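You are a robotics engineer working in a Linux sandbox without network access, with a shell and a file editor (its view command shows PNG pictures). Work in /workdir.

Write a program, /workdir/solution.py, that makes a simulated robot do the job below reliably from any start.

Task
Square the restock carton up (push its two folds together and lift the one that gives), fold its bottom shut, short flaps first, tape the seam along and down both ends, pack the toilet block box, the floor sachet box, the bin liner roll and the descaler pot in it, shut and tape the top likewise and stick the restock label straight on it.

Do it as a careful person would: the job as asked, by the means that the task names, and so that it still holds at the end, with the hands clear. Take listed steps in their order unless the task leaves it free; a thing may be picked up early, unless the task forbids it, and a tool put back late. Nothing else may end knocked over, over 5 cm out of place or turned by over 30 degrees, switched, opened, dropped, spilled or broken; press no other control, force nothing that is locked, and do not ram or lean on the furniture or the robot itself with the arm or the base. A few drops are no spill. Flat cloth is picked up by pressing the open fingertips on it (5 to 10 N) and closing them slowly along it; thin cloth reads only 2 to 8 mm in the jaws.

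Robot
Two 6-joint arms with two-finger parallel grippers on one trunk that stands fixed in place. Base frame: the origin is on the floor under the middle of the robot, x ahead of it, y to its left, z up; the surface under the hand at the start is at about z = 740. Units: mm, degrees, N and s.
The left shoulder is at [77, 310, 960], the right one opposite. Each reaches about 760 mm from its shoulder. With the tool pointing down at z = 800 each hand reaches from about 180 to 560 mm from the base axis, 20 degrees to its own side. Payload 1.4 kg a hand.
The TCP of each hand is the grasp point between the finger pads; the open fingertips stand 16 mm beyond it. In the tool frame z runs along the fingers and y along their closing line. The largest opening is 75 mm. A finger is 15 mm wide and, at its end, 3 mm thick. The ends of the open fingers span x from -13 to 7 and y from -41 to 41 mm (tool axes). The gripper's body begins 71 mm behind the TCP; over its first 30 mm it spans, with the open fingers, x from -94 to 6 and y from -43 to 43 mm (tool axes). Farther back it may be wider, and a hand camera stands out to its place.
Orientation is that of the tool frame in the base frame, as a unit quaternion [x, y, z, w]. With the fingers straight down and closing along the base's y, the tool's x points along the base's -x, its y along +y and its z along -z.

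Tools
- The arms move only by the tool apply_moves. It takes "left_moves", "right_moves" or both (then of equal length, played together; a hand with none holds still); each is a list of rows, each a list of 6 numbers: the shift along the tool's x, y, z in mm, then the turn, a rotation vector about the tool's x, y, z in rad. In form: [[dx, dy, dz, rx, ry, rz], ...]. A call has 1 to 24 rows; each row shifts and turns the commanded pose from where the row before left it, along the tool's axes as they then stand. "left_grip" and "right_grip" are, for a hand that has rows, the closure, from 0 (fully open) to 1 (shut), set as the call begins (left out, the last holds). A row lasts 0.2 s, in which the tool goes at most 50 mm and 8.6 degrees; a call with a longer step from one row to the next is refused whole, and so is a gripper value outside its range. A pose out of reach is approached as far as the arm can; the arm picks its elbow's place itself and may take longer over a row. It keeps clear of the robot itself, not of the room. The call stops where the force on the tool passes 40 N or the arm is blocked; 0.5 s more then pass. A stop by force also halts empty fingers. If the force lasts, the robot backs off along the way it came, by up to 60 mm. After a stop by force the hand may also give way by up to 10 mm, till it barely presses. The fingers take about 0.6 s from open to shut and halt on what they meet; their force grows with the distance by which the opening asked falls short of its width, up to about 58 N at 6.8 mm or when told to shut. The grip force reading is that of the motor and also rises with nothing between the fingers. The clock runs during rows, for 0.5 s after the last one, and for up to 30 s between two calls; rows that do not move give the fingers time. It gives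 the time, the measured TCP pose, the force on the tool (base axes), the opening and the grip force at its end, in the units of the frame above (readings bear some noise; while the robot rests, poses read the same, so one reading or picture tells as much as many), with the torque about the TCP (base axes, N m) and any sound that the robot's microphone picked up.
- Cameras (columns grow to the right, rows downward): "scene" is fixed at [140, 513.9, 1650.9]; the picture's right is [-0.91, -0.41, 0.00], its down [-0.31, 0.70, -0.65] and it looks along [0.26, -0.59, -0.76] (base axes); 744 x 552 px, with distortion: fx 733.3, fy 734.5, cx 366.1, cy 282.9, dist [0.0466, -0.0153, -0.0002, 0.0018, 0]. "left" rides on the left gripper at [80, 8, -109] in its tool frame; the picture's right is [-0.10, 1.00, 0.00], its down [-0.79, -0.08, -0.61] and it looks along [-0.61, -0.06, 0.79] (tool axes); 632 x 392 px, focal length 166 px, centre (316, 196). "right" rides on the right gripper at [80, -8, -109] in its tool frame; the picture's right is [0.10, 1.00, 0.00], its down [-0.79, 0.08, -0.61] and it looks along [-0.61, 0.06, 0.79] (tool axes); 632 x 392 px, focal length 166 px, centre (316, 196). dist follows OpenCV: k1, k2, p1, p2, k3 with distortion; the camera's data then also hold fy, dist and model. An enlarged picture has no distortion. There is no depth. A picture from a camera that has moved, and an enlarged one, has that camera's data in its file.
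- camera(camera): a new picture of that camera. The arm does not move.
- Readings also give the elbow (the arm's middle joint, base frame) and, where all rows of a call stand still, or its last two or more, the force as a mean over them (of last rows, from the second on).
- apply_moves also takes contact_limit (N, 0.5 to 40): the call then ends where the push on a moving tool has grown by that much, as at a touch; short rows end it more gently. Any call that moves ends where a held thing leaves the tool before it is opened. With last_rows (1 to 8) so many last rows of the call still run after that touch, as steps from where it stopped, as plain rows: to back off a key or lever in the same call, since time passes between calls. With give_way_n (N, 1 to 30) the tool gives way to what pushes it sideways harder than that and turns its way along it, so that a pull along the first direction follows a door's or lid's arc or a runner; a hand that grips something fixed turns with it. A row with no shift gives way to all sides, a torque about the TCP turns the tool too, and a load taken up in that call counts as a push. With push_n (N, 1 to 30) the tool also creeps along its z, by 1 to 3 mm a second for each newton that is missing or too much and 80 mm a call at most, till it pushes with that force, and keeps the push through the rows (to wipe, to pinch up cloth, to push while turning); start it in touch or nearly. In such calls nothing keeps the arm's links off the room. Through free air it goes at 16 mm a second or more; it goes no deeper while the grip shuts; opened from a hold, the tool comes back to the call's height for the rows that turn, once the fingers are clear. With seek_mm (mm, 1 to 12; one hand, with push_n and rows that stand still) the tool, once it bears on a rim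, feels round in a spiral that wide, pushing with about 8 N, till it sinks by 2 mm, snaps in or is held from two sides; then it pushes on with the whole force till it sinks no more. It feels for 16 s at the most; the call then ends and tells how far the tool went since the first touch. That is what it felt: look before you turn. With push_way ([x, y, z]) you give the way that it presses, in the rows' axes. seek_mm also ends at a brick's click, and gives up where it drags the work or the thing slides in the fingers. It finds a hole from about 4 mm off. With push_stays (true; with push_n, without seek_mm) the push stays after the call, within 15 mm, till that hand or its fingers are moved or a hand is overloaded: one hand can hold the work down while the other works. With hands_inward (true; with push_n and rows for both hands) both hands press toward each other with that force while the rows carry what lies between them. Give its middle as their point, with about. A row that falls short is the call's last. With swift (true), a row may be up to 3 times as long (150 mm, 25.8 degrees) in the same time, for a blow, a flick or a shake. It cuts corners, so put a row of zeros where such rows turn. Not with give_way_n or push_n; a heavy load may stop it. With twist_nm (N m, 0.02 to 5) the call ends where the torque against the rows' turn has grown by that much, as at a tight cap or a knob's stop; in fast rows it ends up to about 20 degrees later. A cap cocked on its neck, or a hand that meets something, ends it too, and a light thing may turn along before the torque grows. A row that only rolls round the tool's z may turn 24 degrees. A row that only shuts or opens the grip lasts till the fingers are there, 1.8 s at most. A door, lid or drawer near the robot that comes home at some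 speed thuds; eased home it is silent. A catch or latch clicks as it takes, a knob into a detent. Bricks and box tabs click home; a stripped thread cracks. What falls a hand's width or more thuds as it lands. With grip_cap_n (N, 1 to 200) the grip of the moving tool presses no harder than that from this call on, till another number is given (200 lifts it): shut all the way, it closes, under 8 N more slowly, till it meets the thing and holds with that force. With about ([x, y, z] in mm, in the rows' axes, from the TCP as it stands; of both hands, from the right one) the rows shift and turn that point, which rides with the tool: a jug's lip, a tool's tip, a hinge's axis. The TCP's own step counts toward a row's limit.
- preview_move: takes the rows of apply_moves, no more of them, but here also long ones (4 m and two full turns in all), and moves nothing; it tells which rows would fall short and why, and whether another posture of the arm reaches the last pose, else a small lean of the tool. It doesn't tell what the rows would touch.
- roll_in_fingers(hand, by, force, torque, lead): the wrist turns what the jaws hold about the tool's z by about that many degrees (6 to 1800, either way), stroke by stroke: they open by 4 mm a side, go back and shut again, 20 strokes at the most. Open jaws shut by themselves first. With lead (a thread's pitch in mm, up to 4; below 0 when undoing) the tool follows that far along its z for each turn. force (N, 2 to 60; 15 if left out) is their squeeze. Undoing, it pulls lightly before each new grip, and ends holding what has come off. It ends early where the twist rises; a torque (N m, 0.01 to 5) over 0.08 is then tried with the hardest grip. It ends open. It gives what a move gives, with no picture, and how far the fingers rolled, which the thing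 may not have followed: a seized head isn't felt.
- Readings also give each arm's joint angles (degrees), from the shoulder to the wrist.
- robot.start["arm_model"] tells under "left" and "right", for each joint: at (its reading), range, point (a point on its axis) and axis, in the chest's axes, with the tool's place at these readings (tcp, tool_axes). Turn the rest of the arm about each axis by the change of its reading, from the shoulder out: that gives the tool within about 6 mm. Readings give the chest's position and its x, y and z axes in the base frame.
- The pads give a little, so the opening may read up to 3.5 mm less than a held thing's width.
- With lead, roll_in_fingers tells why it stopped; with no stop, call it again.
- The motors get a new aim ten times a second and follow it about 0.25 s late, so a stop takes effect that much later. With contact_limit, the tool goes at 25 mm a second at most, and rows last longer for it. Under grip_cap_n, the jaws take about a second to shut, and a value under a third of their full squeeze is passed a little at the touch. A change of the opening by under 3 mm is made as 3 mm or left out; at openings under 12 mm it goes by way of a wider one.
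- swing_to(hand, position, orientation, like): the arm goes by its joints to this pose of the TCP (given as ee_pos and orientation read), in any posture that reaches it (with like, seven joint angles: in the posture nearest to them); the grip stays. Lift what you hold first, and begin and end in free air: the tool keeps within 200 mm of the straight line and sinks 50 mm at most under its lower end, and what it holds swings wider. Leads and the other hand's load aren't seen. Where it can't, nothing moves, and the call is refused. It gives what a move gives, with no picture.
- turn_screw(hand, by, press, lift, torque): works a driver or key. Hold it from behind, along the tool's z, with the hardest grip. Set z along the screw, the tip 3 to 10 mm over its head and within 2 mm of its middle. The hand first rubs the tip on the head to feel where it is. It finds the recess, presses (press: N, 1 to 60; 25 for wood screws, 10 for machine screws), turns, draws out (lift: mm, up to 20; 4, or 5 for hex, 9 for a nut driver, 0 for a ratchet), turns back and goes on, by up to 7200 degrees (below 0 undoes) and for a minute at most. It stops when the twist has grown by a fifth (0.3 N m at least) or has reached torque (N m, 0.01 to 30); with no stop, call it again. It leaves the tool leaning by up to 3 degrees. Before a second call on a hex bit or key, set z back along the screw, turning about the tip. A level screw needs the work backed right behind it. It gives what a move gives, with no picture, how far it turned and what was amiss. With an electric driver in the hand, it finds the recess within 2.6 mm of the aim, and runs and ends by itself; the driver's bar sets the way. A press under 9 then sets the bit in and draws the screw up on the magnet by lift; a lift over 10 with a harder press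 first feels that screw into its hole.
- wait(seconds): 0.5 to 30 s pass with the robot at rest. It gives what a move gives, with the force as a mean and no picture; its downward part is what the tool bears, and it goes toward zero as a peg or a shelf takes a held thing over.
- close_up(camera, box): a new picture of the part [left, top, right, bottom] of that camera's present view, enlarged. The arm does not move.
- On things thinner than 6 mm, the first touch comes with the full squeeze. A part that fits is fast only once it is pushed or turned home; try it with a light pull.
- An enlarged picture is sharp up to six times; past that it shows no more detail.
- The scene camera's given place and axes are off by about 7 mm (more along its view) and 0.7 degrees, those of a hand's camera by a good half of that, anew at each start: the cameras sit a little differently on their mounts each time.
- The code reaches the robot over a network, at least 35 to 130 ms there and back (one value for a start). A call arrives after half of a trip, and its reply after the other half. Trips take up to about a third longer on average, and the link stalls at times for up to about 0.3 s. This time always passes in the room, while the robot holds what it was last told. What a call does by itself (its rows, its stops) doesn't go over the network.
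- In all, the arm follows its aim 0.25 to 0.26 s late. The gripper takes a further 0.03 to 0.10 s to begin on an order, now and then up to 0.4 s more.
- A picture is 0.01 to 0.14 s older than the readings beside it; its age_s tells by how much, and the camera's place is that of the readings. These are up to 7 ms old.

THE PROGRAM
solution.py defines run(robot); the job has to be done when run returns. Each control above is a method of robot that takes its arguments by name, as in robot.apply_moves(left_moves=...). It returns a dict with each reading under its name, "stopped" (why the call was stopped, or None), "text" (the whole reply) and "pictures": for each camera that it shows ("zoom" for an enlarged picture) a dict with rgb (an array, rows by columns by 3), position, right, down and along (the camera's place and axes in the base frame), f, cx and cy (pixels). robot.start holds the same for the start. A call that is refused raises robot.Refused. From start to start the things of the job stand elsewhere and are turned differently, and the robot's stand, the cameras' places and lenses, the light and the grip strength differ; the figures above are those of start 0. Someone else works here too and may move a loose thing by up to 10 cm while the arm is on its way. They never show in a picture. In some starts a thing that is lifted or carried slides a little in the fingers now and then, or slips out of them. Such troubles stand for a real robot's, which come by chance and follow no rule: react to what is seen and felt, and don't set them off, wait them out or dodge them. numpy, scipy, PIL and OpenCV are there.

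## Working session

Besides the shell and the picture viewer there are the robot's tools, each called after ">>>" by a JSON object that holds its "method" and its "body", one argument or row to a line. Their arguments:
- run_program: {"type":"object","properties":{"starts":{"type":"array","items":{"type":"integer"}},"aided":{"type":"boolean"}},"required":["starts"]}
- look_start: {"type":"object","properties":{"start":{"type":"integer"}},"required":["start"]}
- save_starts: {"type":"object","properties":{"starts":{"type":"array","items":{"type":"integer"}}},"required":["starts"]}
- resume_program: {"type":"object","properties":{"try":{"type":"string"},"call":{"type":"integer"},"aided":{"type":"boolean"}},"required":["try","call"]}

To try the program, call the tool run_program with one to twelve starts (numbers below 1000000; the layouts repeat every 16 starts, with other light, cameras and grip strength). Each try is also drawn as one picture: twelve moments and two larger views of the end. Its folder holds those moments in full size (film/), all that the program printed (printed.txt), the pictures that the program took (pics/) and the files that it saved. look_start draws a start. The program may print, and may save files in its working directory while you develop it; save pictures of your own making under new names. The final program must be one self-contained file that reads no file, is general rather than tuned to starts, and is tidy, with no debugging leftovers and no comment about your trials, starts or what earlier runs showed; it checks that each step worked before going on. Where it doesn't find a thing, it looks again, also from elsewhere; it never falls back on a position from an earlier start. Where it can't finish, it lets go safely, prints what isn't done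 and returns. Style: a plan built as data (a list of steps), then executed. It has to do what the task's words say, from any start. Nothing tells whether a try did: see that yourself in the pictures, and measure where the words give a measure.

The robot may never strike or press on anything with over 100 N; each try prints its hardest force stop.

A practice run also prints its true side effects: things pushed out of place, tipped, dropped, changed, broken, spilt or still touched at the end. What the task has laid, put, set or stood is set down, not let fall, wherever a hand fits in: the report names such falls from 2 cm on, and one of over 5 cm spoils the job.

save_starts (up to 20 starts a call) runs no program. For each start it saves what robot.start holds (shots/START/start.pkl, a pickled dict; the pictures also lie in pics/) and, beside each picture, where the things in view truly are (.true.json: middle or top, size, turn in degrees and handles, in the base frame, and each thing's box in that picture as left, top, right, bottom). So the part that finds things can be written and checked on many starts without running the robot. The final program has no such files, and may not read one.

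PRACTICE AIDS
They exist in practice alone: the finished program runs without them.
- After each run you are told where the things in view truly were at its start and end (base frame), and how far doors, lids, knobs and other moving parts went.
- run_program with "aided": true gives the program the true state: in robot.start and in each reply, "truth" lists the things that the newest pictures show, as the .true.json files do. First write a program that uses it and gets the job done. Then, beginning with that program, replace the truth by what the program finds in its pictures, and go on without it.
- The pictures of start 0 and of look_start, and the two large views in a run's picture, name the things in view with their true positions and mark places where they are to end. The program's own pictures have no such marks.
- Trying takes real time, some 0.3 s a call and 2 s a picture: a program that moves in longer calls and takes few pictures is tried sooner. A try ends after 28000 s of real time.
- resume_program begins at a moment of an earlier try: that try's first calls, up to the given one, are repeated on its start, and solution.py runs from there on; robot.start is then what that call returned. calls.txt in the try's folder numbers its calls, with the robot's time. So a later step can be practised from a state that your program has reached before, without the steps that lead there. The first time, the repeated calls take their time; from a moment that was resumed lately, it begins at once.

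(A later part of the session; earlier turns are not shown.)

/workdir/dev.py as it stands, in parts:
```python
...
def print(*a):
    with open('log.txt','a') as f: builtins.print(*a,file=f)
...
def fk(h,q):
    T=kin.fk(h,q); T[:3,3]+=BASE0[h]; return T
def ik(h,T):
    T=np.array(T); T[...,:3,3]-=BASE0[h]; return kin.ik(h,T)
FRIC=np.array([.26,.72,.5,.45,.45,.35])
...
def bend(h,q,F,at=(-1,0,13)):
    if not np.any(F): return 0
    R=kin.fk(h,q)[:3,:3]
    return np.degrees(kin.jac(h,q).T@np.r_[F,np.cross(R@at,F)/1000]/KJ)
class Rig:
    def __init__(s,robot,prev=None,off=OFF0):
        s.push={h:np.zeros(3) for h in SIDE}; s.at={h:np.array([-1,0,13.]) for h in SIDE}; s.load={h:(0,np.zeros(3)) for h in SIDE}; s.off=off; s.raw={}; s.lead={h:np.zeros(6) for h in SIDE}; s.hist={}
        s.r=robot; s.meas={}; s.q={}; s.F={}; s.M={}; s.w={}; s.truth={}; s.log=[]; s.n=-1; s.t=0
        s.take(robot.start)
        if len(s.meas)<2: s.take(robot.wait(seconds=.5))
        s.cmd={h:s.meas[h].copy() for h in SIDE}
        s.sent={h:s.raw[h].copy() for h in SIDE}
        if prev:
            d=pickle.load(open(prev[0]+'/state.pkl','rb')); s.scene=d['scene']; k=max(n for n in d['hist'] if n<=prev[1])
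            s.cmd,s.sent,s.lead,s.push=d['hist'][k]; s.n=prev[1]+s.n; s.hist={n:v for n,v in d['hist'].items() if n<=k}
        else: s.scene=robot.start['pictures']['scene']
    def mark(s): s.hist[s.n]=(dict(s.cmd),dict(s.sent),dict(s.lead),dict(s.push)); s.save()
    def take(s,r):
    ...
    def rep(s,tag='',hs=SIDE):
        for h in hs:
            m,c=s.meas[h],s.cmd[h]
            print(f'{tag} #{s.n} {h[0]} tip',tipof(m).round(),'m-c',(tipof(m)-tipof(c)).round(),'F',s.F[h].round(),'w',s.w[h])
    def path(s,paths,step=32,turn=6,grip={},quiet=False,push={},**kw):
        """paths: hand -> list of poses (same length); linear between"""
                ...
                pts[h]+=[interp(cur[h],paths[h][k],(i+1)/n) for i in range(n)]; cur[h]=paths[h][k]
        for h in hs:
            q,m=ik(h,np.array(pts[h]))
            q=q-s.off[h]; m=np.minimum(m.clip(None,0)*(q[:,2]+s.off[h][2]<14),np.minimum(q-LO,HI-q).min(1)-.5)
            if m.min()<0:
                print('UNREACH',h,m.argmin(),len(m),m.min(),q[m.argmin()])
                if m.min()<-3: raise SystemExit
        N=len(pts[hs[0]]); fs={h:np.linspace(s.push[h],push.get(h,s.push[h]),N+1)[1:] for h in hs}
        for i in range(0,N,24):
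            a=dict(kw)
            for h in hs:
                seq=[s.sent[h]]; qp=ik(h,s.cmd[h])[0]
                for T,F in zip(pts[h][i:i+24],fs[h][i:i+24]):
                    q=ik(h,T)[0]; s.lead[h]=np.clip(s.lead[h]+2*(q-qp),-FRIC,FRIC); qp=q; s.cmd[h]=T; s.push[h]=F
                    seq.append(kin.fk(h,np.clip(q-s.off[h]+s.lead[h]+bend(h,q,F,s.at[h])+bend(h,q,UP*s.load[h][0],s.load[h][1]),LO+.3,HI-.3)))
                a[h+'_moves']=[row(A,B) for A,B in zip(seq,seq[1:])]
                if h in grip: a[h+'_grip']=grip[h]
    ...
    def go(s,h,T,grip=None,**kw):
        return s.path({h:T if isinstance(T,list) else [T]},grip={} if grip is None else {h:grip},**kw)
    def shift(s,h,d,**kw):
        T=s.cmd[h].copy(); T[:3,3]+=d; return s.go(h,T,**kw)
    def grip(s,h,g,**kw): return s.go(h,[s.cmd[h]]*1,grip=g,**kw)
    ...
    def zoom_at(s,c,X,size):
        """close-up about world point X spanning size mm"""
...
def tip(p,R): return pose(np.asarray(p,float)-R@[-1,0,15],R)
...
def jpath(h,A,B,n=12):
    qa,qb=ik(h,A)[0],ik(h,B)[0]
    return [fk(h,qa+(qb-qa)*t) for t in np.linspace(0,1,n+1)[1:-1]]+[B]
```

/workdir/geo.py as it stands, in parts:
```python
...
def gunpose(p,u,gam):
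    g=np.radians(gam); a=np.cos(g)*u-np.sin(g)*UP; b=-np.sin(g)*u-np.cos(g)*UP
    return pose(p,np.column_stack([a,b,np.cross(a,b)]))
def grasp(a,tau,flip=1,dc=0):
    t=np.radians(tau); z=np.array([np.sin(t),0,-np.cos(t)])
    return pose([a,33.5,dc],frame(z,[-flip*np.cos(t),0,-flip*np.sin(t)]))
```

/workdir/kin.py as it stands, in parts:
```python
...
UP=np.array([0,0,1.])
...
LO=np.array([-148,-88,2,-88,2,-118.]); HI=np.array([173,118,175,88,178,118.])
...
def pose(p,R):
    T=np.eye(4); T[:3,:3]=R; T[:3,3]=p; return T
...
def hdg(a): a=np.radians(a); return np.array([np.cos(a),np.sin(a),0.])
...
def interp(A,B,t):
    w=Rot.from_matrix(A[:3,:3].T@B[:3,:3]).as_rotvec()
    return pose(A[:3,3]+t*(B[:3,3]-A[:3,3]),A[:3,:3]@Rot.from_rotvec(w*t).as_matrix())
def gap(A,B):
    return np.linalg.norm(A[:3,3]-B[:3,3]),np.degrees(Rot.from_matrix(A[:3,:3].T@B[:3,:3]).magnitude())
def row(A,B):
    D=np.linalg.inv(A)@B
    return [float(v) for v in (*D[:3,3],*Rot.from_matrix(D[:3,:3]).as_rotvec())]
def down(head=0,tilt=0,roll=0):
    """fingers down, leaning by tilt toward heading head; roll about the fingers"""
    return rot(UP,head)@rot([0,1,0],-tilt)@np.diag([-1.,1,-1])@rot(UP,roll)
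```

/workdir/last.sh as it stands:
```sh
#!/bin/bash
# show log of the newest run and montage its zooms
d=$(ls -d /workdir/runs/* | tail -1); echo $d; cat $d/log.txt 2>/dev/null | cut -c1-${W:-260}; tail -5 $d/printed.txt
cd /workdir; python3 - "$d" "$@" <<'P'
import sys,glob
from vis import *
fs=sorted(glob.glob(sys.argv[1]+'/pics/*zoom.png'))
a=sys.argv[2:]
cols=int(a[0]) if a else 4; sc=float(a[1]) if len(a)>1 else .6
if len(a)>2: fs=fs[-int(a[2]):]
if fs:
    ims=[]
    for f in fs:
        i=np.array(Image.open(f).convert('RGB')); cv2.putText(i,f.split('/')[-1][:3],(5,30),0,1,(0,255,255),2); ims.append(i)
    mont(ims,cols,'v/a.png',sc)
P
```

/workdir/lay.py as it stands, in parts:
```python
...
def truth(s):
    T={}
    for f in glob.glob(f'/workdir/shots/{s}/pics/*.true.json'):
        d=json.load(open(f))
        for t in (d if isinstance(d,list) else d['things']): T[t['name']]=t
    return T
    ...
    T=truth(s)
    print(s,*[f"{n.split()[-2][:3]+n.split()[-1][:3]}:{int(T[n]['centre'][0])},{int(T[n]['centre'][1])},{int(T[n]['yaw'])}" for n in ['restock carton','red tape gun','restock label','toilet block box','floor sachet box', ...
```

```bash
cd /workdir && cat > solution.py <<'E'
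import sys; sys.path.insert(0,'/workdir')
from dev import *
from geo import gunpose,grasp
def run(robot):
    g=Rig(robot); Z=np.zeros(3); h='right'
    a,b=hdg(10),hdg(100); H=np.array([360,-604,769])+40*a
    a,b=hdg(24),hdg(114); G0=pose(H+195*a-33.5*b,np.column_stack([a,b,UP]))
    GR=grasp(-195,15,-1); T=G0@GR; iG=np.linalg.inv(GR)
    def see(t,X,hs=['right'],size=400):
        g.rep(t,hs); g.zoom_at('scene',X,size); t=g.truth.get('red tape gun',{}); G=g.meas[h]@iG
        print('   gun',t.get('yaw'),t.get('tilt'),t.get('handles'),'exp',(G@[-235,33.5,0,1])[:3],'roller',G[:3,3],[k for k in g.truth if 'tape' in k][1:])
    A=T.copy(); A[2,3]+=80
    g.go(h,jpath(h,g.cmd[h],A),grip=.1)
    g.go(h,T,step=15)
    g.grip(h,1); g.grip(h,1); see('gripped',[450,-570,780])
    g.load[h]=(4.2,(iG@[-130,45,-3,1])[:3]); g.at[h]=iG[:3,3]
    A[2,3]+=60; g.go(h,A,step=15); see('lifted',[450,-570,850])
    u=hdg(90); X=lambda y,z,gam:gunpose([420,y,z],u,gam)@GR
    g.go(h,jpath(h,A,X(-390,820,90))+[X(-390,785,90)])
    RL=down(-45,35)
    g.go('left',jpath('left',g.cmd['left'],tip([420,-50,800],RL)),grip=1)
    g.go('left',tip([420,-50,749],RL),step=15); g.go('left',g.cmd['left'],push={'left':np.array([0,0,-15.])})
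    see('above',[420,-380,800],size=250)
    g.go(h,X(-390,767,90),step=6); g.go(h,g.cmd[h],push={h:np.array([0,0,-5.])}); see('pressed',[420,-380,800],size=250)
    for y in (-360,-320,-280):
        g.go(h,X(y,767,90),step=10); see(f'drag{y}',[420,-340,790],size=250)
    for gam in (65,50,40,30):
        g.go(h,X(-280,767,gam),turn=3); see(f'tilt{gam}',[420,-320,790],size=250)
    g.go(h,X(-265,800,45),step=10,push={h:Z}); see(f'lift',[420,-320,790],size=250)
E
```

```text
(no output)
```

>>> {"method": "run_program", "body": {
  "starts": [0],
  "aided": true
}}

```text
start 0: the program crashed; ended at 12 s after 7 calls; force stops 0; side effects: tape gun is still touched; picture: runs/020_start0/film.png
truly, at the start (base frame, mm): restock carton middle [420.0, -135.0, 742.0], turned -90.0 degrees; toilet block box middle [415.0, 100.0, 760.0], turned 28.0 degrees; restock carton inside top [375.0, -135.0, 828.0], turned -90.0 degrees; floor sachet box middle [458.0, 237.0, 758.0], turned 58.0 degrees; bin liner roll middle [613.0, -26.0, 758.0], turned -118.0 degrees; descaler pot middle [323.0, 236.0, 760.0], turned -176.0 degrees; restock label middle [595.0, 115.0, 815.0], turned -90.0 degrees; restock carton back bottom flap middle [326.0, -305.0, 752.0], turned to 0.0 degrees (shut 90.0, open 0.0); red tape gun middle [449.0, -571.0, 769.0], turned 10.0 degrees; restock carton back wall middle [420.0, -305.0, 752.0], turned to 178.0 degrees (shut 90.0, open 0.0); restock carton back top flap middle [514.0, -305.0, 752.0], turned to 0.0 degrees (shut 90.0, open 0.0); restock carton front bottom flap middle [326.0, -135.0, 742.0], turned to 0.0 degrees (shut 90.0, open 0.0)
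truly, at the end (base frame, mm): restock carton middle [420.0, -135.0, 742.0], turned -90.0 degrees; toilet block box middle [415.0, 100.0, 760.0], turned 28.0 degrees; restock carton inside top [375.0, -135.0, 828.0], turned -90.0 degrees; floor sachet box middle [458.0, 237.0, 758.0], turned 58.0 degrees; bin liner roll middle [613.0, -26.0, 758.0], turned -118.0 degrees; descaler pot middle [323.0, 236.0, 760.0], turned -176.0 degrees; restock label middle [595.0, 115.0, 815.0], turned -90.0 degrees; red tape gun middle [440.0, -557.0, 769.0], turned 24.0 degrees; restock carton right wall middle [420.0, -340.0, 745.0], turned to 2.0 degrees (shut 90.0, open 0.0); restock carton right bottom flap middle [330.0, -340.0, 745.0], turned to -0.0 degrees (shut 90.0, open 0.0); restock carton back wall middle [420.0, -305.0, 752.0], turned to 178.0 degrees (shut 90.0, open 0.0); restock carton back bottom flap middle [326.0, -305.0, 752.0], turned to 0.0 degrees (shut 90.0, open 0.0); restock carton back top flap middle [514.0, -305.0, 752.0], turned to 0.0 degrees (shut 90.0, open 0.0)
truly, parts that move: restock carton back bottom flap turns from 90 (shut) to 0 (open) degrees: 0 at the start, 0 to 0 on the way, 0 at the end; restock carton back wall turns from 90 (shut) to 0 (open) degrees: 178 at the start, 178 to 178 on the way, 178 at the end; restock carton back top flap turns from 90 (shut) to 0 (open) degrees: 0 at the start, 0 to 0 on the way, 0 at the end; restock carton front bottom flap turns from 90 (shut) to 0 (open) degrees: 0 at the start, 0 to 0 on the way, 0 at the end; restock carton right wall turns from 90 (shut) to 0 (open) degrees: 2 at the start, 2 to 2 on the way, 2 at the end; restock carton right bottom flap turns from 90 (shut) to 0 (open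) degrees: -0 at the start, -0 to -0 on the way, -0 at the end
Traceback (most recent call last):
  File "solution.py", line 17, in run
    A[2,3]+=60; g.go(h,A,step=15); see('lifted',[450,-570,850])
                ~~~~^^^^^^^^^^^^^
  File "/workdir/dev.py", line 83, in go
    return s.path({h:T if isinstance(T,list) else [T]},grip={} if grip is None else {h:grip},**kw)
           ~~~~~~^^^^^^^^^^^^^^^^^^^^^^^^^^^^^^^^^^^^^^^^^^^^^^^^^^^^^^^^^^^^^^^^^^^^^^^^^^^^^^^^^
  File "/workdir/dev.py", line 73, in path
    r=s.take(s.r.apply_moves(**a))
             ~~~~~~~~~~~~~~~^^^^^
Refused: row 1 steps farther than a row can; nothing moved
```

```bash
cd /workdir && ./last.sh 4 .6
```

```text
/workdir/runs/020_start0
gripped #5 r tip [ 401. -598.  754.] m-c [-1. -2. -1.] F [ 1. -0.  2.] w 21.8
   gun 24.0 0 [[362.0, -611.0, 769.0]] exp [ 361.8 -614.7  768.3] roller [ 590.8 -552.2  768.8] []
    return self._answer()
           ~~~~~~~~~~~~^^
Refused: row 1 steps farther than a row can; nothing moved
```

View /workdir/v/a.png

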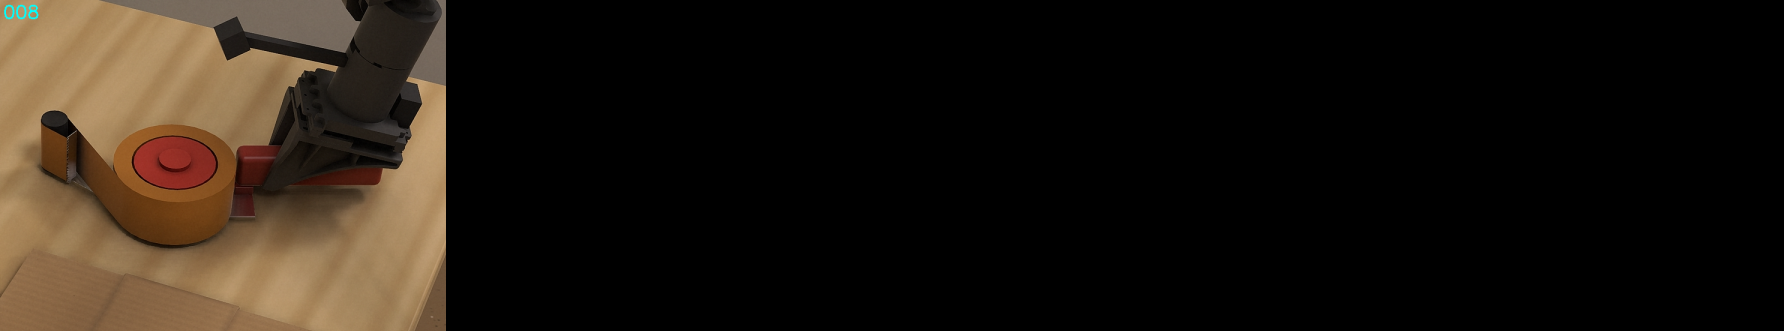

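```bash
cd /workdir && python3 - <<'E'
s=open('dev.py').read()
i=s.index("        for i in range(0,N,24):"); j=s.index("            r=s.take(s.r.apply_moves(**a))")
s=s[:i]+'''        seq=[{h:(s.sent[h],s.cmd[h],s.lead[h],s.push[h]) for h in hs}]; qp={h:ik(h,s.cmd[h])[0] for h in hs}
        for i in range(N):
            e={}
            for h in hs:
                T,F=pts[h][i],fs[h][i]; q=ik(h,T)[0]; ld=np.clip(seq[-1][h][2]+2*(q-qp[h]),-FRIC,FRIC); qp[h]=q
                e[h]=(kin.fk(h,np.clip(q-s.off[h]+ld+bend(h,q,F,s.at[h])+bend(h,q,UP*s.load[h][0],s.load[h][1]),LO+.3,HI-.3)),T,ld,F)
            p=seq[-1]; n=int(max(np.ceil(max(np.divide(gap(p[h][0],e[h][0]),(48,8.3)))) for h in hs))
            seq+=[{h:(interp(p[h][0],e[h][0],k/n),*e[h][1:]) for h in hs} for k in range(1,n)]+[e]
        for i in range(0,len(seq)-1,24):
            a=dict(kw); part=seq[i:i+25]
            for h in hs:
                a[h+'_moves']=[row(A[h][0],B[h][0]) for A,B in zip(part,part[1:])]
                if h in grip: a[h+'_grip']=grip[h]
                s.sent[h],s.cmd[h],s.lead[h],s.push[h]=part[-1][h]
'''+s[j:]
s=s.replace("s.cmd,s.sent,s.lead,s.push=d['hist'][k];","s.cmd,s.sent,s.lead,s.push=d['hist'][k][:4]; s.at,s.load=(d['hist'][k]+(s.at,s.load))[4:6];")
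s=s.replace("dict(s.lead),dict(s.push))","dict(s.lead),dict(s.push),dict(s.at),dict(s.load))")
open('dev.py','w').write(s)
E
```

```text
(no output)
```

>>> {"method": "run_program", "body": {
  "starts": [0],
  "aided": true
}}

```text
start 0: the program ran to its end; ended at 49 s after 33 calls; force stops 0; side effects: restock carton left is still touched; tape gun is still touched; picture: runs/021_start0/film.png
truly, at the start (base frame, mm): restock carton middle [420.0, -135.0, 742.0], turned -90.0 degrees; toilet block box middle [415.0, 100.0, 760.0], turned 28.0 degrees; restock carton inside top [375.0, -135.0, 828.0], turned -90.0 degrees; floor sachet box middle [458.0, 237.0, 758.0], turned 58.0 degrees; bin liner roll middle [613.0, -26.0, 758.0], turned -118.0 degrees; descaler pot middle [323.0, 236.0, 760.0], turned -176.0 degrees; restock label middle [595.0, 115.0, 815.0], turned -90.0 degrees; restock carton back bottom flap middle [326.0, -305.0, 752.0], turned to 0.0 degrees (shut 90.0, open 0.0); red tape gun middle [449.0, -571.0, 769.0], turned 10.0 degrees; restock carton back wall middle [420.0, -305.0, 752.0], turned to 178.0 degrees (shut 90.0, open 0.0); restock carton back top flap middle [514.0, -305.0, 752.0], turned to 0.0 degrees (shut 90.0, open 0.0); restock carton front bottom flap middle [326.0, -135.0, 742.0], turned to 0.0 degrees (shut 90.0, open 0.0)
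truly, at the end (base frame, mm): restock carton middle [420.0, -136.0, 742.0], turned -90.0 degrees; toilet block box middle [340.0, 133.0, 760.0], turned 28.0 degrees; restock carton inside top [376.0, -136.0, 828.0], turned -90.0 degrees; floor sachet box middle [458.0, 237.0, 758.0], turned 58.0 degrees; bin liner roll middle [613.0, -26.0, 758.0], turned -118.0 degrees; descaler pot middle [323.0, 236.0, 760.0], turned -176.0 degrees; restock label middle [595.0, 115.0, 815.0], turned -90.0 degrees; restock carton left wall middle [421.0, -101.0, 748.0], turned to 2.0 degrees (shut 90.0, open 0.0); red tape gun middle [410.0, -399.0, 867.0], turned 96.0 degrees; restock carton left bottom flap middle [331.0, -100.0, 748.0], turned to 0.0 degrees (shut 90.0, open 0.0); restock carton left top flap middle [510.0, -101.0, 748.0], turned to 0.0 degrees (shut 90.0, open 0.0); restock carton front bottom flap middle [327.0, -136.0, 742.0], turned to 0.1 degrees (shut 90.0, open 0.0); restock carton front top flap middle [514.0, -136.0, 742.0], turned to 0.0 degrees (shut 90.0, open 0.0); restock carton back wall middle [420.0, -306.0, 752.0], turned to 178.0 degrees (shut 90.0, open 0.0); restock carton back bottom flap middle [326.0, -305.0, 752.0], turned to 0.0 degrees (shut 90.0, open 0.0); restock carton back top flap middle [514.0, -306.0, 752.0], turned to 0.0 degrees (shut 90.0, open 0.0)
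truly, parts that move: restock carton back bottom flap turns from 90 (shut) to 0 (open) degrees: 0 at the start, 0 to 0 on the way, 0 at the end; restock carton back wall turns from 90 (shut) to 0 (open) degrees: 178 at the start, 178 to 178 on the way, 178 at the end; restock carton back top flap turns from 90 (shut) to 0 (open) degrees: 0 at the start, 0 to 0 on the way, 0 at the end; restock carton front bottom flap turns from 90 (shut) to 0 (open) degrees: 0 at the start, 0 to 0.1 on the way, 0.1 at the end; restock carton front top flap turns from 90 (shut) to 0 (open) degrees: 0 at the start, 0 to 0 on the way, 0 at the end; restock carton left wall turns from 90 (shut) to 0 (open) degrees: 2 at the start, 2 to 2 on the way, 2 at the end; restock carton left top flap turns from 90 (shut) to 0 (open) degrees: 0 at the start, 0 to 0 on the way, 0 at the end; restock carton left bottom flap turns from 90 (shut) to 0 (open) degrees: 0 at the start, 0 to 0 on the way, 0 at the end
```

```bash
cd /workdir && ./last.sh 4 .6
```

```text
/workdir/runs/021_start0
gripped #5 r tip [ 401. -598.  754.] m-c [-1. -2. -1.] F [ 1. -0.  2.] w 21.8
   gun 24.0 0 [[362.0, -611.0, 769.0]] exp [ 361.8 -614.7  768.3] roller [ 590.8 -552.2  768.8] []
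lifted #7 r tip [ 402. -596.  892.] m-c [ 0. -1. -2.] F [-0.  1. -6.] w 21.8
   gun 24.0 1 [[361.0, -611.0, 906.0]] exp [ 362.8 -613.6  906.7] roller [ 591.8 -550.9  906.4] []
above #13 r tip [ 434. -422.  972.] m-c [-0.  2. -5.] F [-2. -1. -1.] w 21.8
   gun 90.0 90 [[413.0, -422.0, 1014.0]] exp [ 420.2 -422.2 1015.2] roller [ 416.6 -385.6  780.7] []
pressed #16 r tip [ 436. -422.  958.] m-c [ 1.  2. -1.] F [-1. -1.  1.] w 21.8
   gun 19.0 91 [[414.0, -421.0, 1000.0]] exp [ 420.9 -421.8 1001.2] roller [ 420.7 -386.8  766.4] []
drag-360 #18 r tip [ 434. -395.  959.] m-c [-1. -2. -0.] F [ 4. -4. -1.] w 21.8
   gun -31.0 91 [[412.0, -395.0, 1001.0]] exp [ 419.4 -395.  1001.6] roller [ 419.7 -363.6  766.3] []
drag-320 #20 r tip [ 433. -355.  958.] m-c [-2. -1. -1.] F [ 3. -2. -0.] w 21.8
   gun -22.0 91 [[411.0, -354.0, 1001.0]] exp [ 418.2 -354.3 1001.1] roller [ 418.9 -322.   766. ] []
drag-280 #22 r tip [ 434. -315.  958.] m-c [-1. -2. -1.] F [ 4. -1. -1.] w 21.8
   gun -24.0 91 [[412.0, -315.0, 1001.0]] exp [ 418.9 -315.  1001.2] roller [ 418.6 -282.6  766.1] []
tilt65 #24 r tip [ 436. -394.  927.] m-c [ 1. -2. -0.] F [-1.  3.  0.] w 21.8
   gun 87.0 91 [[415.0, -408.0, 966.0]] exp [ 421.2 -411.3  965.9] roller [ 422.4 -283.4  765.9] []
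tilt50 #26 r tip [ 435. -435.  893.] m-c [ 0. -6.  1.] F [-3.  3.  1.] w 21.8
   gun 88.0 91 [[414.0, -458.0, 927.0]] exp [ 419.6 -461.6  926.8] roller [ 422.9 -287.7  765.2] []
tilt40 #28 r tip [ 439. -452.  887.] m-c [ 4. -3. 22.] F [-4.  3. 11.] w 21.9
   gun 89.0 93 [[418.0, -479.0, 916.0]] exp [ 422.4 -483.7  915. ] roller [ 427.7 -289.5  778.7] []
tilt30 #30 r tip [ 444. -474.  876.] m-c [ 10. -11.  42.] F [-1.  2. 17.] w 22.1
   gun 92.0 92 [[425.0, -507.0, 900.0]] exp [ 427.3 -510.6  898. ] roller [ 437.5 -295.1  798.9] []
lift #32 r tip [ 435. -424.  913.] m-c [-0.  0.  1.] F [ 1. -2. -5.] w 21.8
   gun 96.0 87 [[417.0, -453.0, 945.0]] exp [ 419.7 -454.5  944. ] roller [ 420.6 -265.8  800. ] []
```

View /workdir/v/a.png

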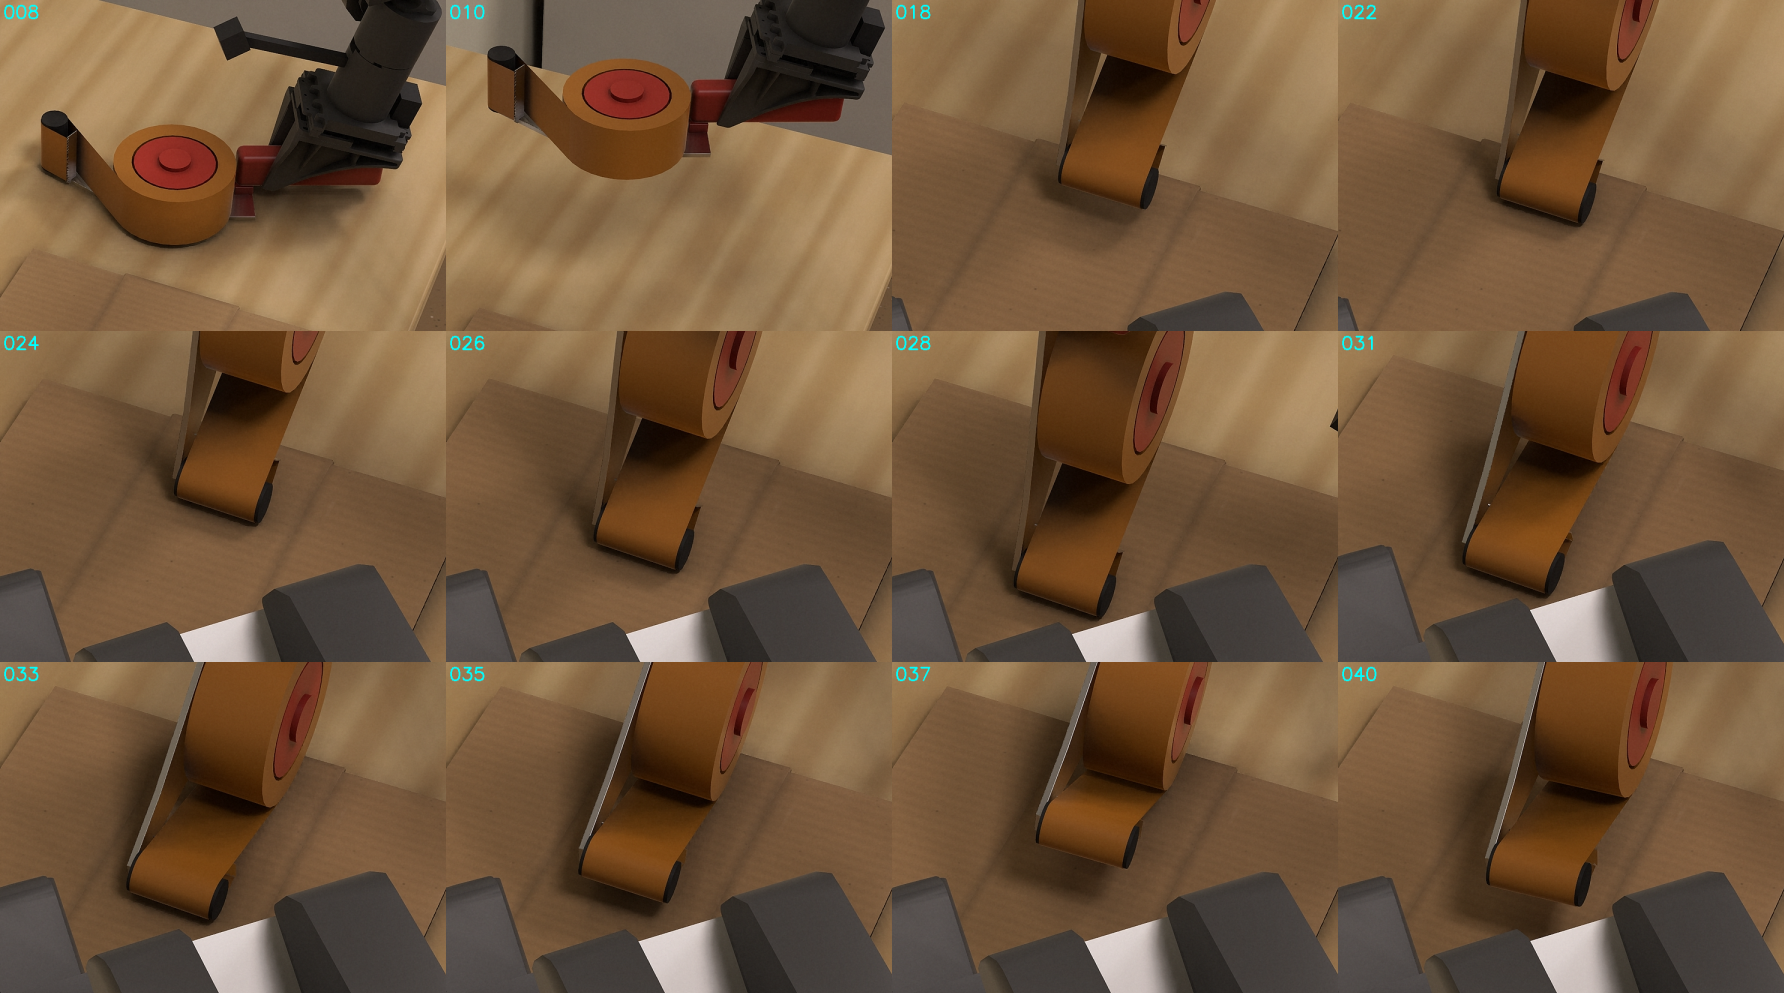

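```bash
cd /workdir && cat > solution.py <<'E'
import sys; sys.path.insert(0,'/workdir')
from dev import *
from geo import gunpose,grasp
def run(robot):
    g=Rig(robot,('/workdir/runs/021_start0',13)); Z=np.zeros(3); h='right'
    GR=grasp(-195,15,-1); iG=np.linalg.inv(GR)
    def see(t,X,hs=['right'],size=400):
        g.rep(t,hs); g.zoom_at('scene',X,size); t=g.truth.get('red tape gun',{}); G=g.meas[h]@iG
        print('   gun',t.get('handles'),'exp',(G@[-235,33.5,0,1])[:3],'roller',G[:3,3],[k for k in g.truth if 'tape' in k][1:])
    u=hdg(90); X=lambda y,z,gam:gunpose([420,y,z],u,gam)@GR
    for gam,y0,y1,F in ((58,-400,-330,14),(90,-400,-330,18),(125,-405,-345,12),(90,-300,-380,14)):
        g.go(h,[X(y0,790,gam)]); g.go(h,X(y0,767,gam),step=6); g.go(h,g.cmd[h],push={h:np.array([0,0,-F*1.])}); g.take(g.r.wait(seconds=1.5)); see('pressed',[420,-360,790],size=250)
        g.go(h,X(y1,767,gam),step=6); see(f'drag{gam}',[420,-360,790],size=250)
        g.go(h,g.cmd[h],push={h:Z}); g.go(h,X(y1,800,gam),step=10); see(f'lift',[420,-360,790],size=250)
E
```

```text
(no output)
```

>>> {"method": "resume_program", "body": {
  "try": "021_start0",
  "call": 13,
  "aided": true
}}

```text
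start 0: the program ran to its end; ended at 86 s after 40 calls; force stops 0; side effects: tape gun is still touched; picture: runs/022_start0/film.png
truly, at the start (base frame, mm): restock carton middle [420.0, -135.0, 742.0], turned -90.0 degrees; toilet block box middle [415.0, 100.0, 760.0], turned 28.0 degrees; restock carton inside top [375.0, -135.0, 828.0], turned -90.0 degrees; floor sachet box middle [458.0, 237.0, 758.0], turned 58.0 degrees; bin liner roll middle [613.0, -26.0, 758.0], turned -118.0 degrees; descaler pot middle [323.0, 236.0, 760.0], turned -176.0 degrees; restock label middle [595.0, 115.0, 815.0], turned -90.0 degrees; restock carton back bottom flap middle [326.0, -305.0, 752.0], turned to 0.0 degrees (shut 90.0, open 0.0); red tape gun middle [449.0, -571.0, 769.0], turned 10.0 degrees; restock carton back wall middle [420.0, -305.0, 752.0], turned to 178.0 degrees (shut 90.0, open 0.0); restock carton back top flap middle [514.0, -305.0, 752.0], turned to 0.0 degrees (shut 90.0, open 0.0); restock carton front bottom flap middle [326.0, -135.0, 742.0], turned to 0.0 degrees (shut 90.0, open 0.0)
truly, at the end (base frame, mm): restock carton middle [423.0, -137.0, 742.0], turned -91.0 degrees; toilet block box middle [340.0, 133.0, 760.0], turned 28.0 degrees; restock carton inside top [379.0, -136.0, 828.0], turned -91.0 degrees; floor sachet box middle [458.0, 237.0, 758.0], turned 58.0 degrees; bin liner roll middle [613.0, -26.0, 758.0], turned -118.0 degrees; descaler pot middle [323.0, 236.0, 760.0], turned -176.0 degrees; restock label middle [595.0, 115.0, 815.0], turned -90.0 degrees; restock carton left wall middle [424.0, -102.0, 749.0], turned to 2.0 degrees (shut 90.0, open 0.0); red tape gun middle [408.0,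 -423.0, 933.0], turned 159.0 degrees; restock carton left bottom flap middle [334.0, -100.0, 749.0], turned to 0.0 degrees (shut 90.0, open 0.0); restock carton left top flap middle [514.0, -104.0, 749.0], turned to 0.0 degrees (shut 90.0, open 0.0); restock carton front bottom flap middle [330.0, -135.0, 742.0], turned to 0.1 degrees (shut 90.0, open 0.0); restock carton front top flap middle [517.0, -140.0, 742.0], turned to 0.1 degrees (shut 90.0, open 0.0); restock carton back wall middle [419.0, -307.0, 752.0], turned to 178.0 degrees (shut 90.0, open 0.0); label feeder middle [621.0, 115.0, 777.0], turned -90.0 degrees; restock carton back bottom flap middle [325.0, -305.0, 752.0], turned to 0.0 degrees (shut 90.0, open 0.0)
truly, parts that move: restock carton back bottom flap turns from 90 (shut) to 0 (open) degrees: 0 at the start, 0 to 0 on the way, 0 at the end; restock carton back wall turns from 90 (shut) to 0 (open) degrees: 178 at the start, 178 to 178 on the way, 178 at the end; restock carton back top flap turns from 90 (shut) to 0 (open) degrees: 0 at the start, 0 to 0 on the way, 0 at the end; restock carton front bottom flap turns from 90 (shut) to 0 (open) degrees: 0 at the start, 0 to 0.1 on the way, 0.1 at the end; restock carton front top flap turns from 90 (shut) to 0 (open) degrees: 0 at the start, 0 to 0.1 on the way, 0.1 at the end; restock carton left wall turns from 90 (shut) to 0 (open) degrees: 2 at the start, 2 to 2 on the way, 2 at the end; restock carton left top flap turns from 90 (shut) to 0 (open) degrees: 0 at the start, 0 to 0 on the way, 0 at the end; restock carton left bottom flap turns from 90 (shut) to 0 (open) degrees: 0 at the start, 0 to 0 on the way, 0 at the end
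```

```bash
cd /workdir && ./last.sh 3 .55 12
```

```text
/workdir/runs/022_start0
pressed #17 r tip [ 434. -535.  909.] m-c [-1. -4. -3.] F [ 1.  0. 10.] w 21.9
   gun [[413.0, -553.0, 945.0]] exp [ 419.  -556.6  946. ] roller [ 421.8 -405.8  762.7] []
drag58 #19 r tip [ 442. -489.  929.] m-c [  7. -29.  17.] F [-0. -6.  8.] w 21.8
   gun [[419.0, -504.0, 968.0]] exp [ 423.5 -504.8  967.7] roller [ 445.9 -384.7  764.2] []
lift #22 r tip [ 436. -463.  944.] m-c [ 1. -3. -1.] F [ 1. -0. -7.] w 21.8
   gun [[417.0, -484.0, 980.0]] exp [ 420.9 -485.   980.4] roller [ 421.9 -333.7  797.4] []
pressed #27 r tip [ 433. -432.  952.] m-c [-1.  1. -7.] F [ 0.  1. 15.] w 21.8
   gun [[416.0, -432.0, 1000.0]] exp [ 419.4 -433.1  994.9] roller [ 415.3 -395.   760.6] []
  >> 57.4 ['stopped in row 12 (right hand): the arm was blocked; the commanded pose is now the measured one']
drag90 #29 r tip [ 433. -376.  958.] m-c [0. 0. 0.] F [ 0. -0. -0.] w 21.8
   gun [[414.0, -373.0, 1001.0]] exp [ 417.7 -372.5 1000.6] roller [ 420.3 -353.8  764. ] []
lift #32 r tip [ 432. -361.  989.] m-c [-2.  2. -3.] F [-2. -1. -8.] w 21.8
   gun [[415.0, -363.0, 1031.0]] exp [ 418.2 -361.6 1031.9] roller [ 415.2 -327.   797.1] []
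pressed #37 r tip [ 433. -319.  939.] m-c [-2.  3. -5.] F [ 1. -1.  8.] w 21.8
   gun [[414.0, -298.0, 973.0]] exp [ 418.6 -295.1  974.1] roller [ 416.7 -401.4  761.9] []
drag125 #39 r tip [ 428. -272.  932.] m-c [ -6. -10. -12.] F [-2. -4.  6.] w 21.8
   gun [[412.0, -249.0, 965.0]] exp [ 416.3 -244.8  965.8] roller [ 401.4 -365.7  762.1] []
lift #42 r tip [ 433. -262.  975.] m-c [-2. -0. -1.] F [ 1. -2. -7.] w 21.8
   gun [[415.0, -242.0, 1008.0]] exp [ 418.5 -237.9 1011. ] roller [ 416.  -343.3  798.2] []
pressed #47 r tip [ 434. -333.  955.] m-c [-1.  0. -4.] F [ 0. -0. 12.] w 21.8
   gun [[415.0, -332.0, 999.0]] exp [ 419.2 -333.8  998.3] roller [ 416.9 -298.   763.6] []
drag90 #49 r tip [ 434. -404.  954.] m-c [-1. 10. -5.] F [-2.  3. 11.] w 21.8
   gun [[416.0, -404.0, 995.0]] exp [ 420.1 -407.   997.1] roller [ 415.4 -359.1  764.7] []
lift #52 r tip [ 433. -409.  989.] m-c [-2.  4. -3.] F [ -1.  -0. -10.] w 21.8
   gun [[415.0, -409.0, 1027.0]] exp [ 418.4 -410.1 1031.8] roller [ 414.3 -372.6  797.4] []
```

View /workdir/v/a.png

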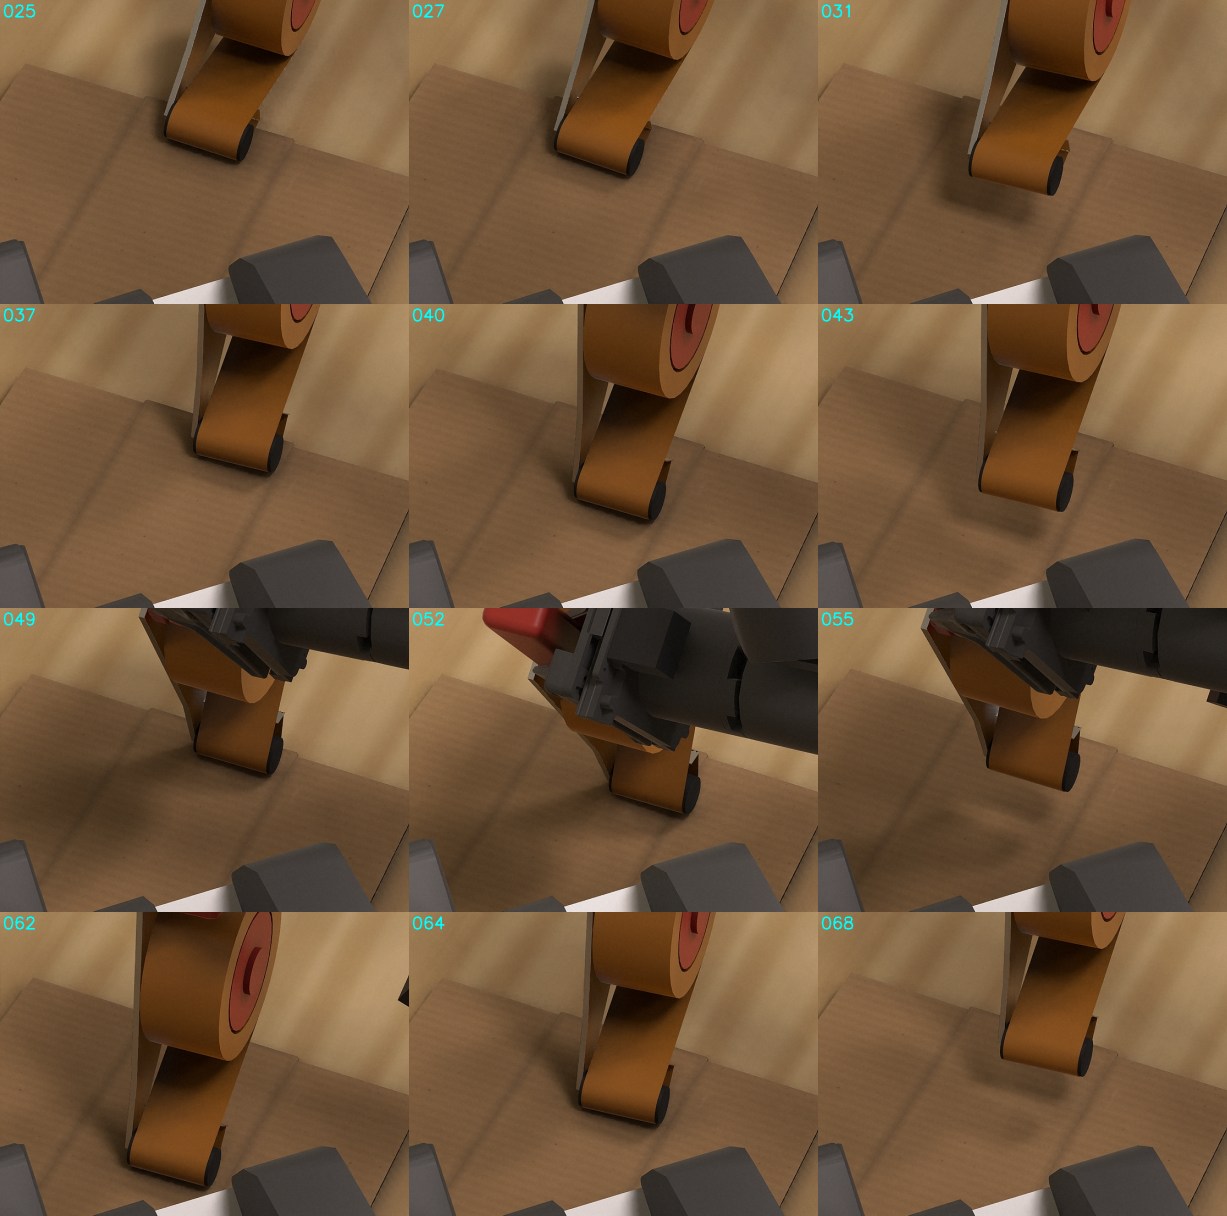

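```bash
cd /workdir && cat > solution.py <<'E'
import sys; sys.path.insert(0,'/workdir')
from dev import *
from geo import gunpose,grasp
def run(robot):
    g=Rig(robot,('/workdir/runs/021_start0',13)); Z=np.zeros(3); h='right'
    GR=grasp(-195,15,-1); iG=np.linalg.inv(GR)
    def see(t,X,hs=['right'],size=400):
        g.rep(t,hs); g.zoom_at('scene',X,size); t=g.truth.get('red tape gun',{}); G=g.meas[h]@iG
        print('   gun',t.get('handles'),'exp',(G@[-235,33.5,0,1])[:3],'roller',G[:3,3],[k for k in g.truth if 'tape' in k][1:])
    RL=down(-70,50)
    g.go('left',[tip([420,-50,770],RL),tip([500,-25,770],RL),tip([500,-25,746],RL)],push={'left':Z}); g.go('left',g.cmd['left'],push={'left':np.array([0,0,-15.])})
    u=hdg(175); X=lambda x,z,gam:gunpose([x,-101,z],u,gam)@GR
    g.shift(h,[0,0,40])
    g.go(h,jpath(h,g.cmd[h],X(425,820,100)))
    for gam,y0,y1,F in ((100,425,340,6),(100,440,520,6)):
        g.go(h,[X(y0,790,gam)]); g.go(h,X(y0,763,gam),step=6); g.go(h,g.cmd[h],push={h:np.array([0,0,-F*1.])}); g.take(g.r.wait(seconds=1.5)); see('pressed',[420,-100,790],size=300)
        g.go(h,X(y1,763,gam),step=6); see(f'drag{gam}',[420,-100,790],size=300)
        g.go(h,g.cmd[h],push={h:Z}); g.go(h,X(y1,810,gam),step=10); see(f'lift',[420,-100,790],size=300); g.zoom_at('left',[420,-100,770],250)
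E
```

```text
(no output)
```

>>> {"method": "resume_program", "body": {
  "try": "021_start0",
  "call": 13,
  "aided": true
}}

```text
start 0: the program ran to its end; ended at 69 s after 26 calls; force stops 0; side effects: restock carton left top is still touched; tape gun is still touched; picture: runs/023_start0/film.png
truly, at the start (base frame, mm): restock carton middle [420.0, -135.0, 742.0], turned -90.0 degrees; toilet block box middle [415.0, 100.0, 760.0], turned 28.0 degrees; restock carton inside top [375.0, -135.0, 828.0], turned -90.0 degrees; floor sachet box middle [458.0, 237.0, 758.0], turned 58.0 degrees; bin liner roll middle [613.0, -26.0, 758.0], turned -118.0 degrees; descaler pot middle [323.0, 236.0, 760.0], turned -176.0 degrees; restock label middle [595.0, 115.0, 815.0], turned -90.0 degrees; restock carton back bottom flap middle [326.0, -305.0, 752.0], turned to 0.0 degrees (shut 90.0, open 0.0); red tape gun middle [449.0, -571.0, 769.0], turned 10.0 degrees; restock carton back wall middle [420.0, -305.0, 752.0], turned to 178.0 degrees (shut 90.0, open 0.0); restock carton back top flap middle [514.0, -305.0, 752.0], turned to 0.0 degrees (shut 90.0, open 0.0); restock carton front bottom flap middle [326.0, -135.0, 742.0], turned to 0.0 degrees (shut 90.0, open 0.0)
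truly, at the end (base frame, mm): restock carton middle [421.0, -133.0, 742.0], turned -91.0 degrees; toilet block box middle [339.0, 140.0, 760.0], turned 30.0 degrees; restock carton inside top [377.0, -132.0, 828.0], turned -91.0 degrees; floor sachet box middle [458.0, 237.0, 758.0], turned 58.0 degrees; bin liner roll middle [613.0, -26.0, 758.0], turned -118.0 degrees; descaler pot middle [323.0, 236.0, 760.0], turned -176.0 degrees; restock label middle [595.0, 115.0, 815.0], turned -90.0 degrees; restock carton left top flap middle [512.0, -99.0, 748.0], turned to 0.3 degrees (shut 90.0, open 0.0); red tape gun middle [530.0, -100.0, 934.0], turned 54.0 degrees; restock carton left wall middle [422.0, -98.0, 749.0], turned to 2.0 degrees (shut 90.0, open 0.0); restock carton front top flap middle [515.0, -134.0, 742.0], turned to 0.0 degrees (shut 90.0, open 0.0); label feeder middle [621.0, 115.0, 777.0], turned -90.0 degrees; restock carton left bottom flap middle [332.0, -96.0, 748.0], turned to 0.2 degrees (shut 90.0, open 0.0); restock carton front bottom flap middle [328.0, -132.0, 742.0], turned to 0.0 degrees (shut 90.0, open 0.0); restock carton back top flap middle [513.0, -304.0, 752.0], turned to 0.0 degrees (shut 90.0, open 0.0); restock carton back wall middle [419.0, -303.0, 752.0], turned to 178.0 degrees (shut 90.0, open 0.0)
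truly, parts that move: restock carton back bottom flap turns from 90 (shut) to 0 (open) degrees: 0 at the start, 0 to 0 on the way, 0 at the end; restock carton back wall turns from 90 (shut) to 0 (open) degrees: 178 at the start, 178 to 178 on the way, 178 at the end; restock carton back top flap turns from 90 (shut) to 0 (open) degrees: 0 at the start, 0 to 0 on the way, 0 at the end; restock carton front bottom flap turns from 90 (shut) to 0 (open) degrees: 0 at the start, 0 to 0 on the way, 0 at the end; restock carton left wall turns from 90 (shut) to 0 (open) degrees: 2 at the start, 2 to 2 on the way, 2 at the end; restock carton left bottom flap turns from 90 (shut) to 0 (open) degrees: 0 at the start, 0 to 0.4 on the way, 0.2 at the end; restock carton left top flap turns from 90 (shut) to 0 (open) degrees: 0 at the start, 0 to 0.4 on the way, 0.3 at the end; restock carton front top flap turns from 90 (shut) to 0 (open) degrees: 0 at the start, -0.1 to 0 on the way, 0 at the end
```

```bash
cd /workdir && ./last.sh 4 .55 8
```

```text
/workdir/runs/023_start0
  >> 38.0 ['stopped in row 8 (left hand): the arm was blocked (hand on something outside); the commanded pose is now the measured one']
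pressed #21 r tip [418. -78. 958.] m-c [-8.  8. -0.] F [ 1. -1.  6.] w 21.8
   gun [[409.0, -99.0, 999.0]] exp [412.6 -95.7 999.3] roller [399.8 -77.4 763. ] []
drag100 #23 r tip [330. -80. 957.] m-c [-11.   7.  -1.] F [ 4. -0.  0.] w 21.8
   gun [[323.0, -99.0, 999.0]] exp [326.  -96.2 999.4] roller [305.9 -82.4 763.3] []
lift #26 r tip [ 337.  -82. 1004.] m-c [-3.  4. -0.] F [-5.  2. -8.] w 21.8
   gun [[330.0, -101.0, 1045.0]] exp [ 333.7  -98.9 1046.6] roller [311.3 -84.4 810.7] []
pressed #32 r tip [434. -82. 958.] m-c [-7.  5. -0.] F [ 1. -0.  5.] w 21.8
   gun [[425.0, -102.0, 999.0]] exp [428.2 -99.3 999.4] roller [417.7 -79.8 763. ] []
drag100 #34 r tip [493. -75. 955.] m-c [-28.  12.  -3.] F [-7.  2.  6.] w 21.8
   gun [[487.0, -95.0, 996.0]] exp [493.1 -93.7 995.8] roller [455.5 -67.2 762.9] []
lift #37 r tip [516. -86. 987.] m-c [ -5.  -0. -18.] F [-0.  2. -7.] w 21.8
   gun [[508.0, -105.0, 1026.0]] exp [ 511.9 -104.  1028.4] roller [491.7 -83.7 792.7] []
```

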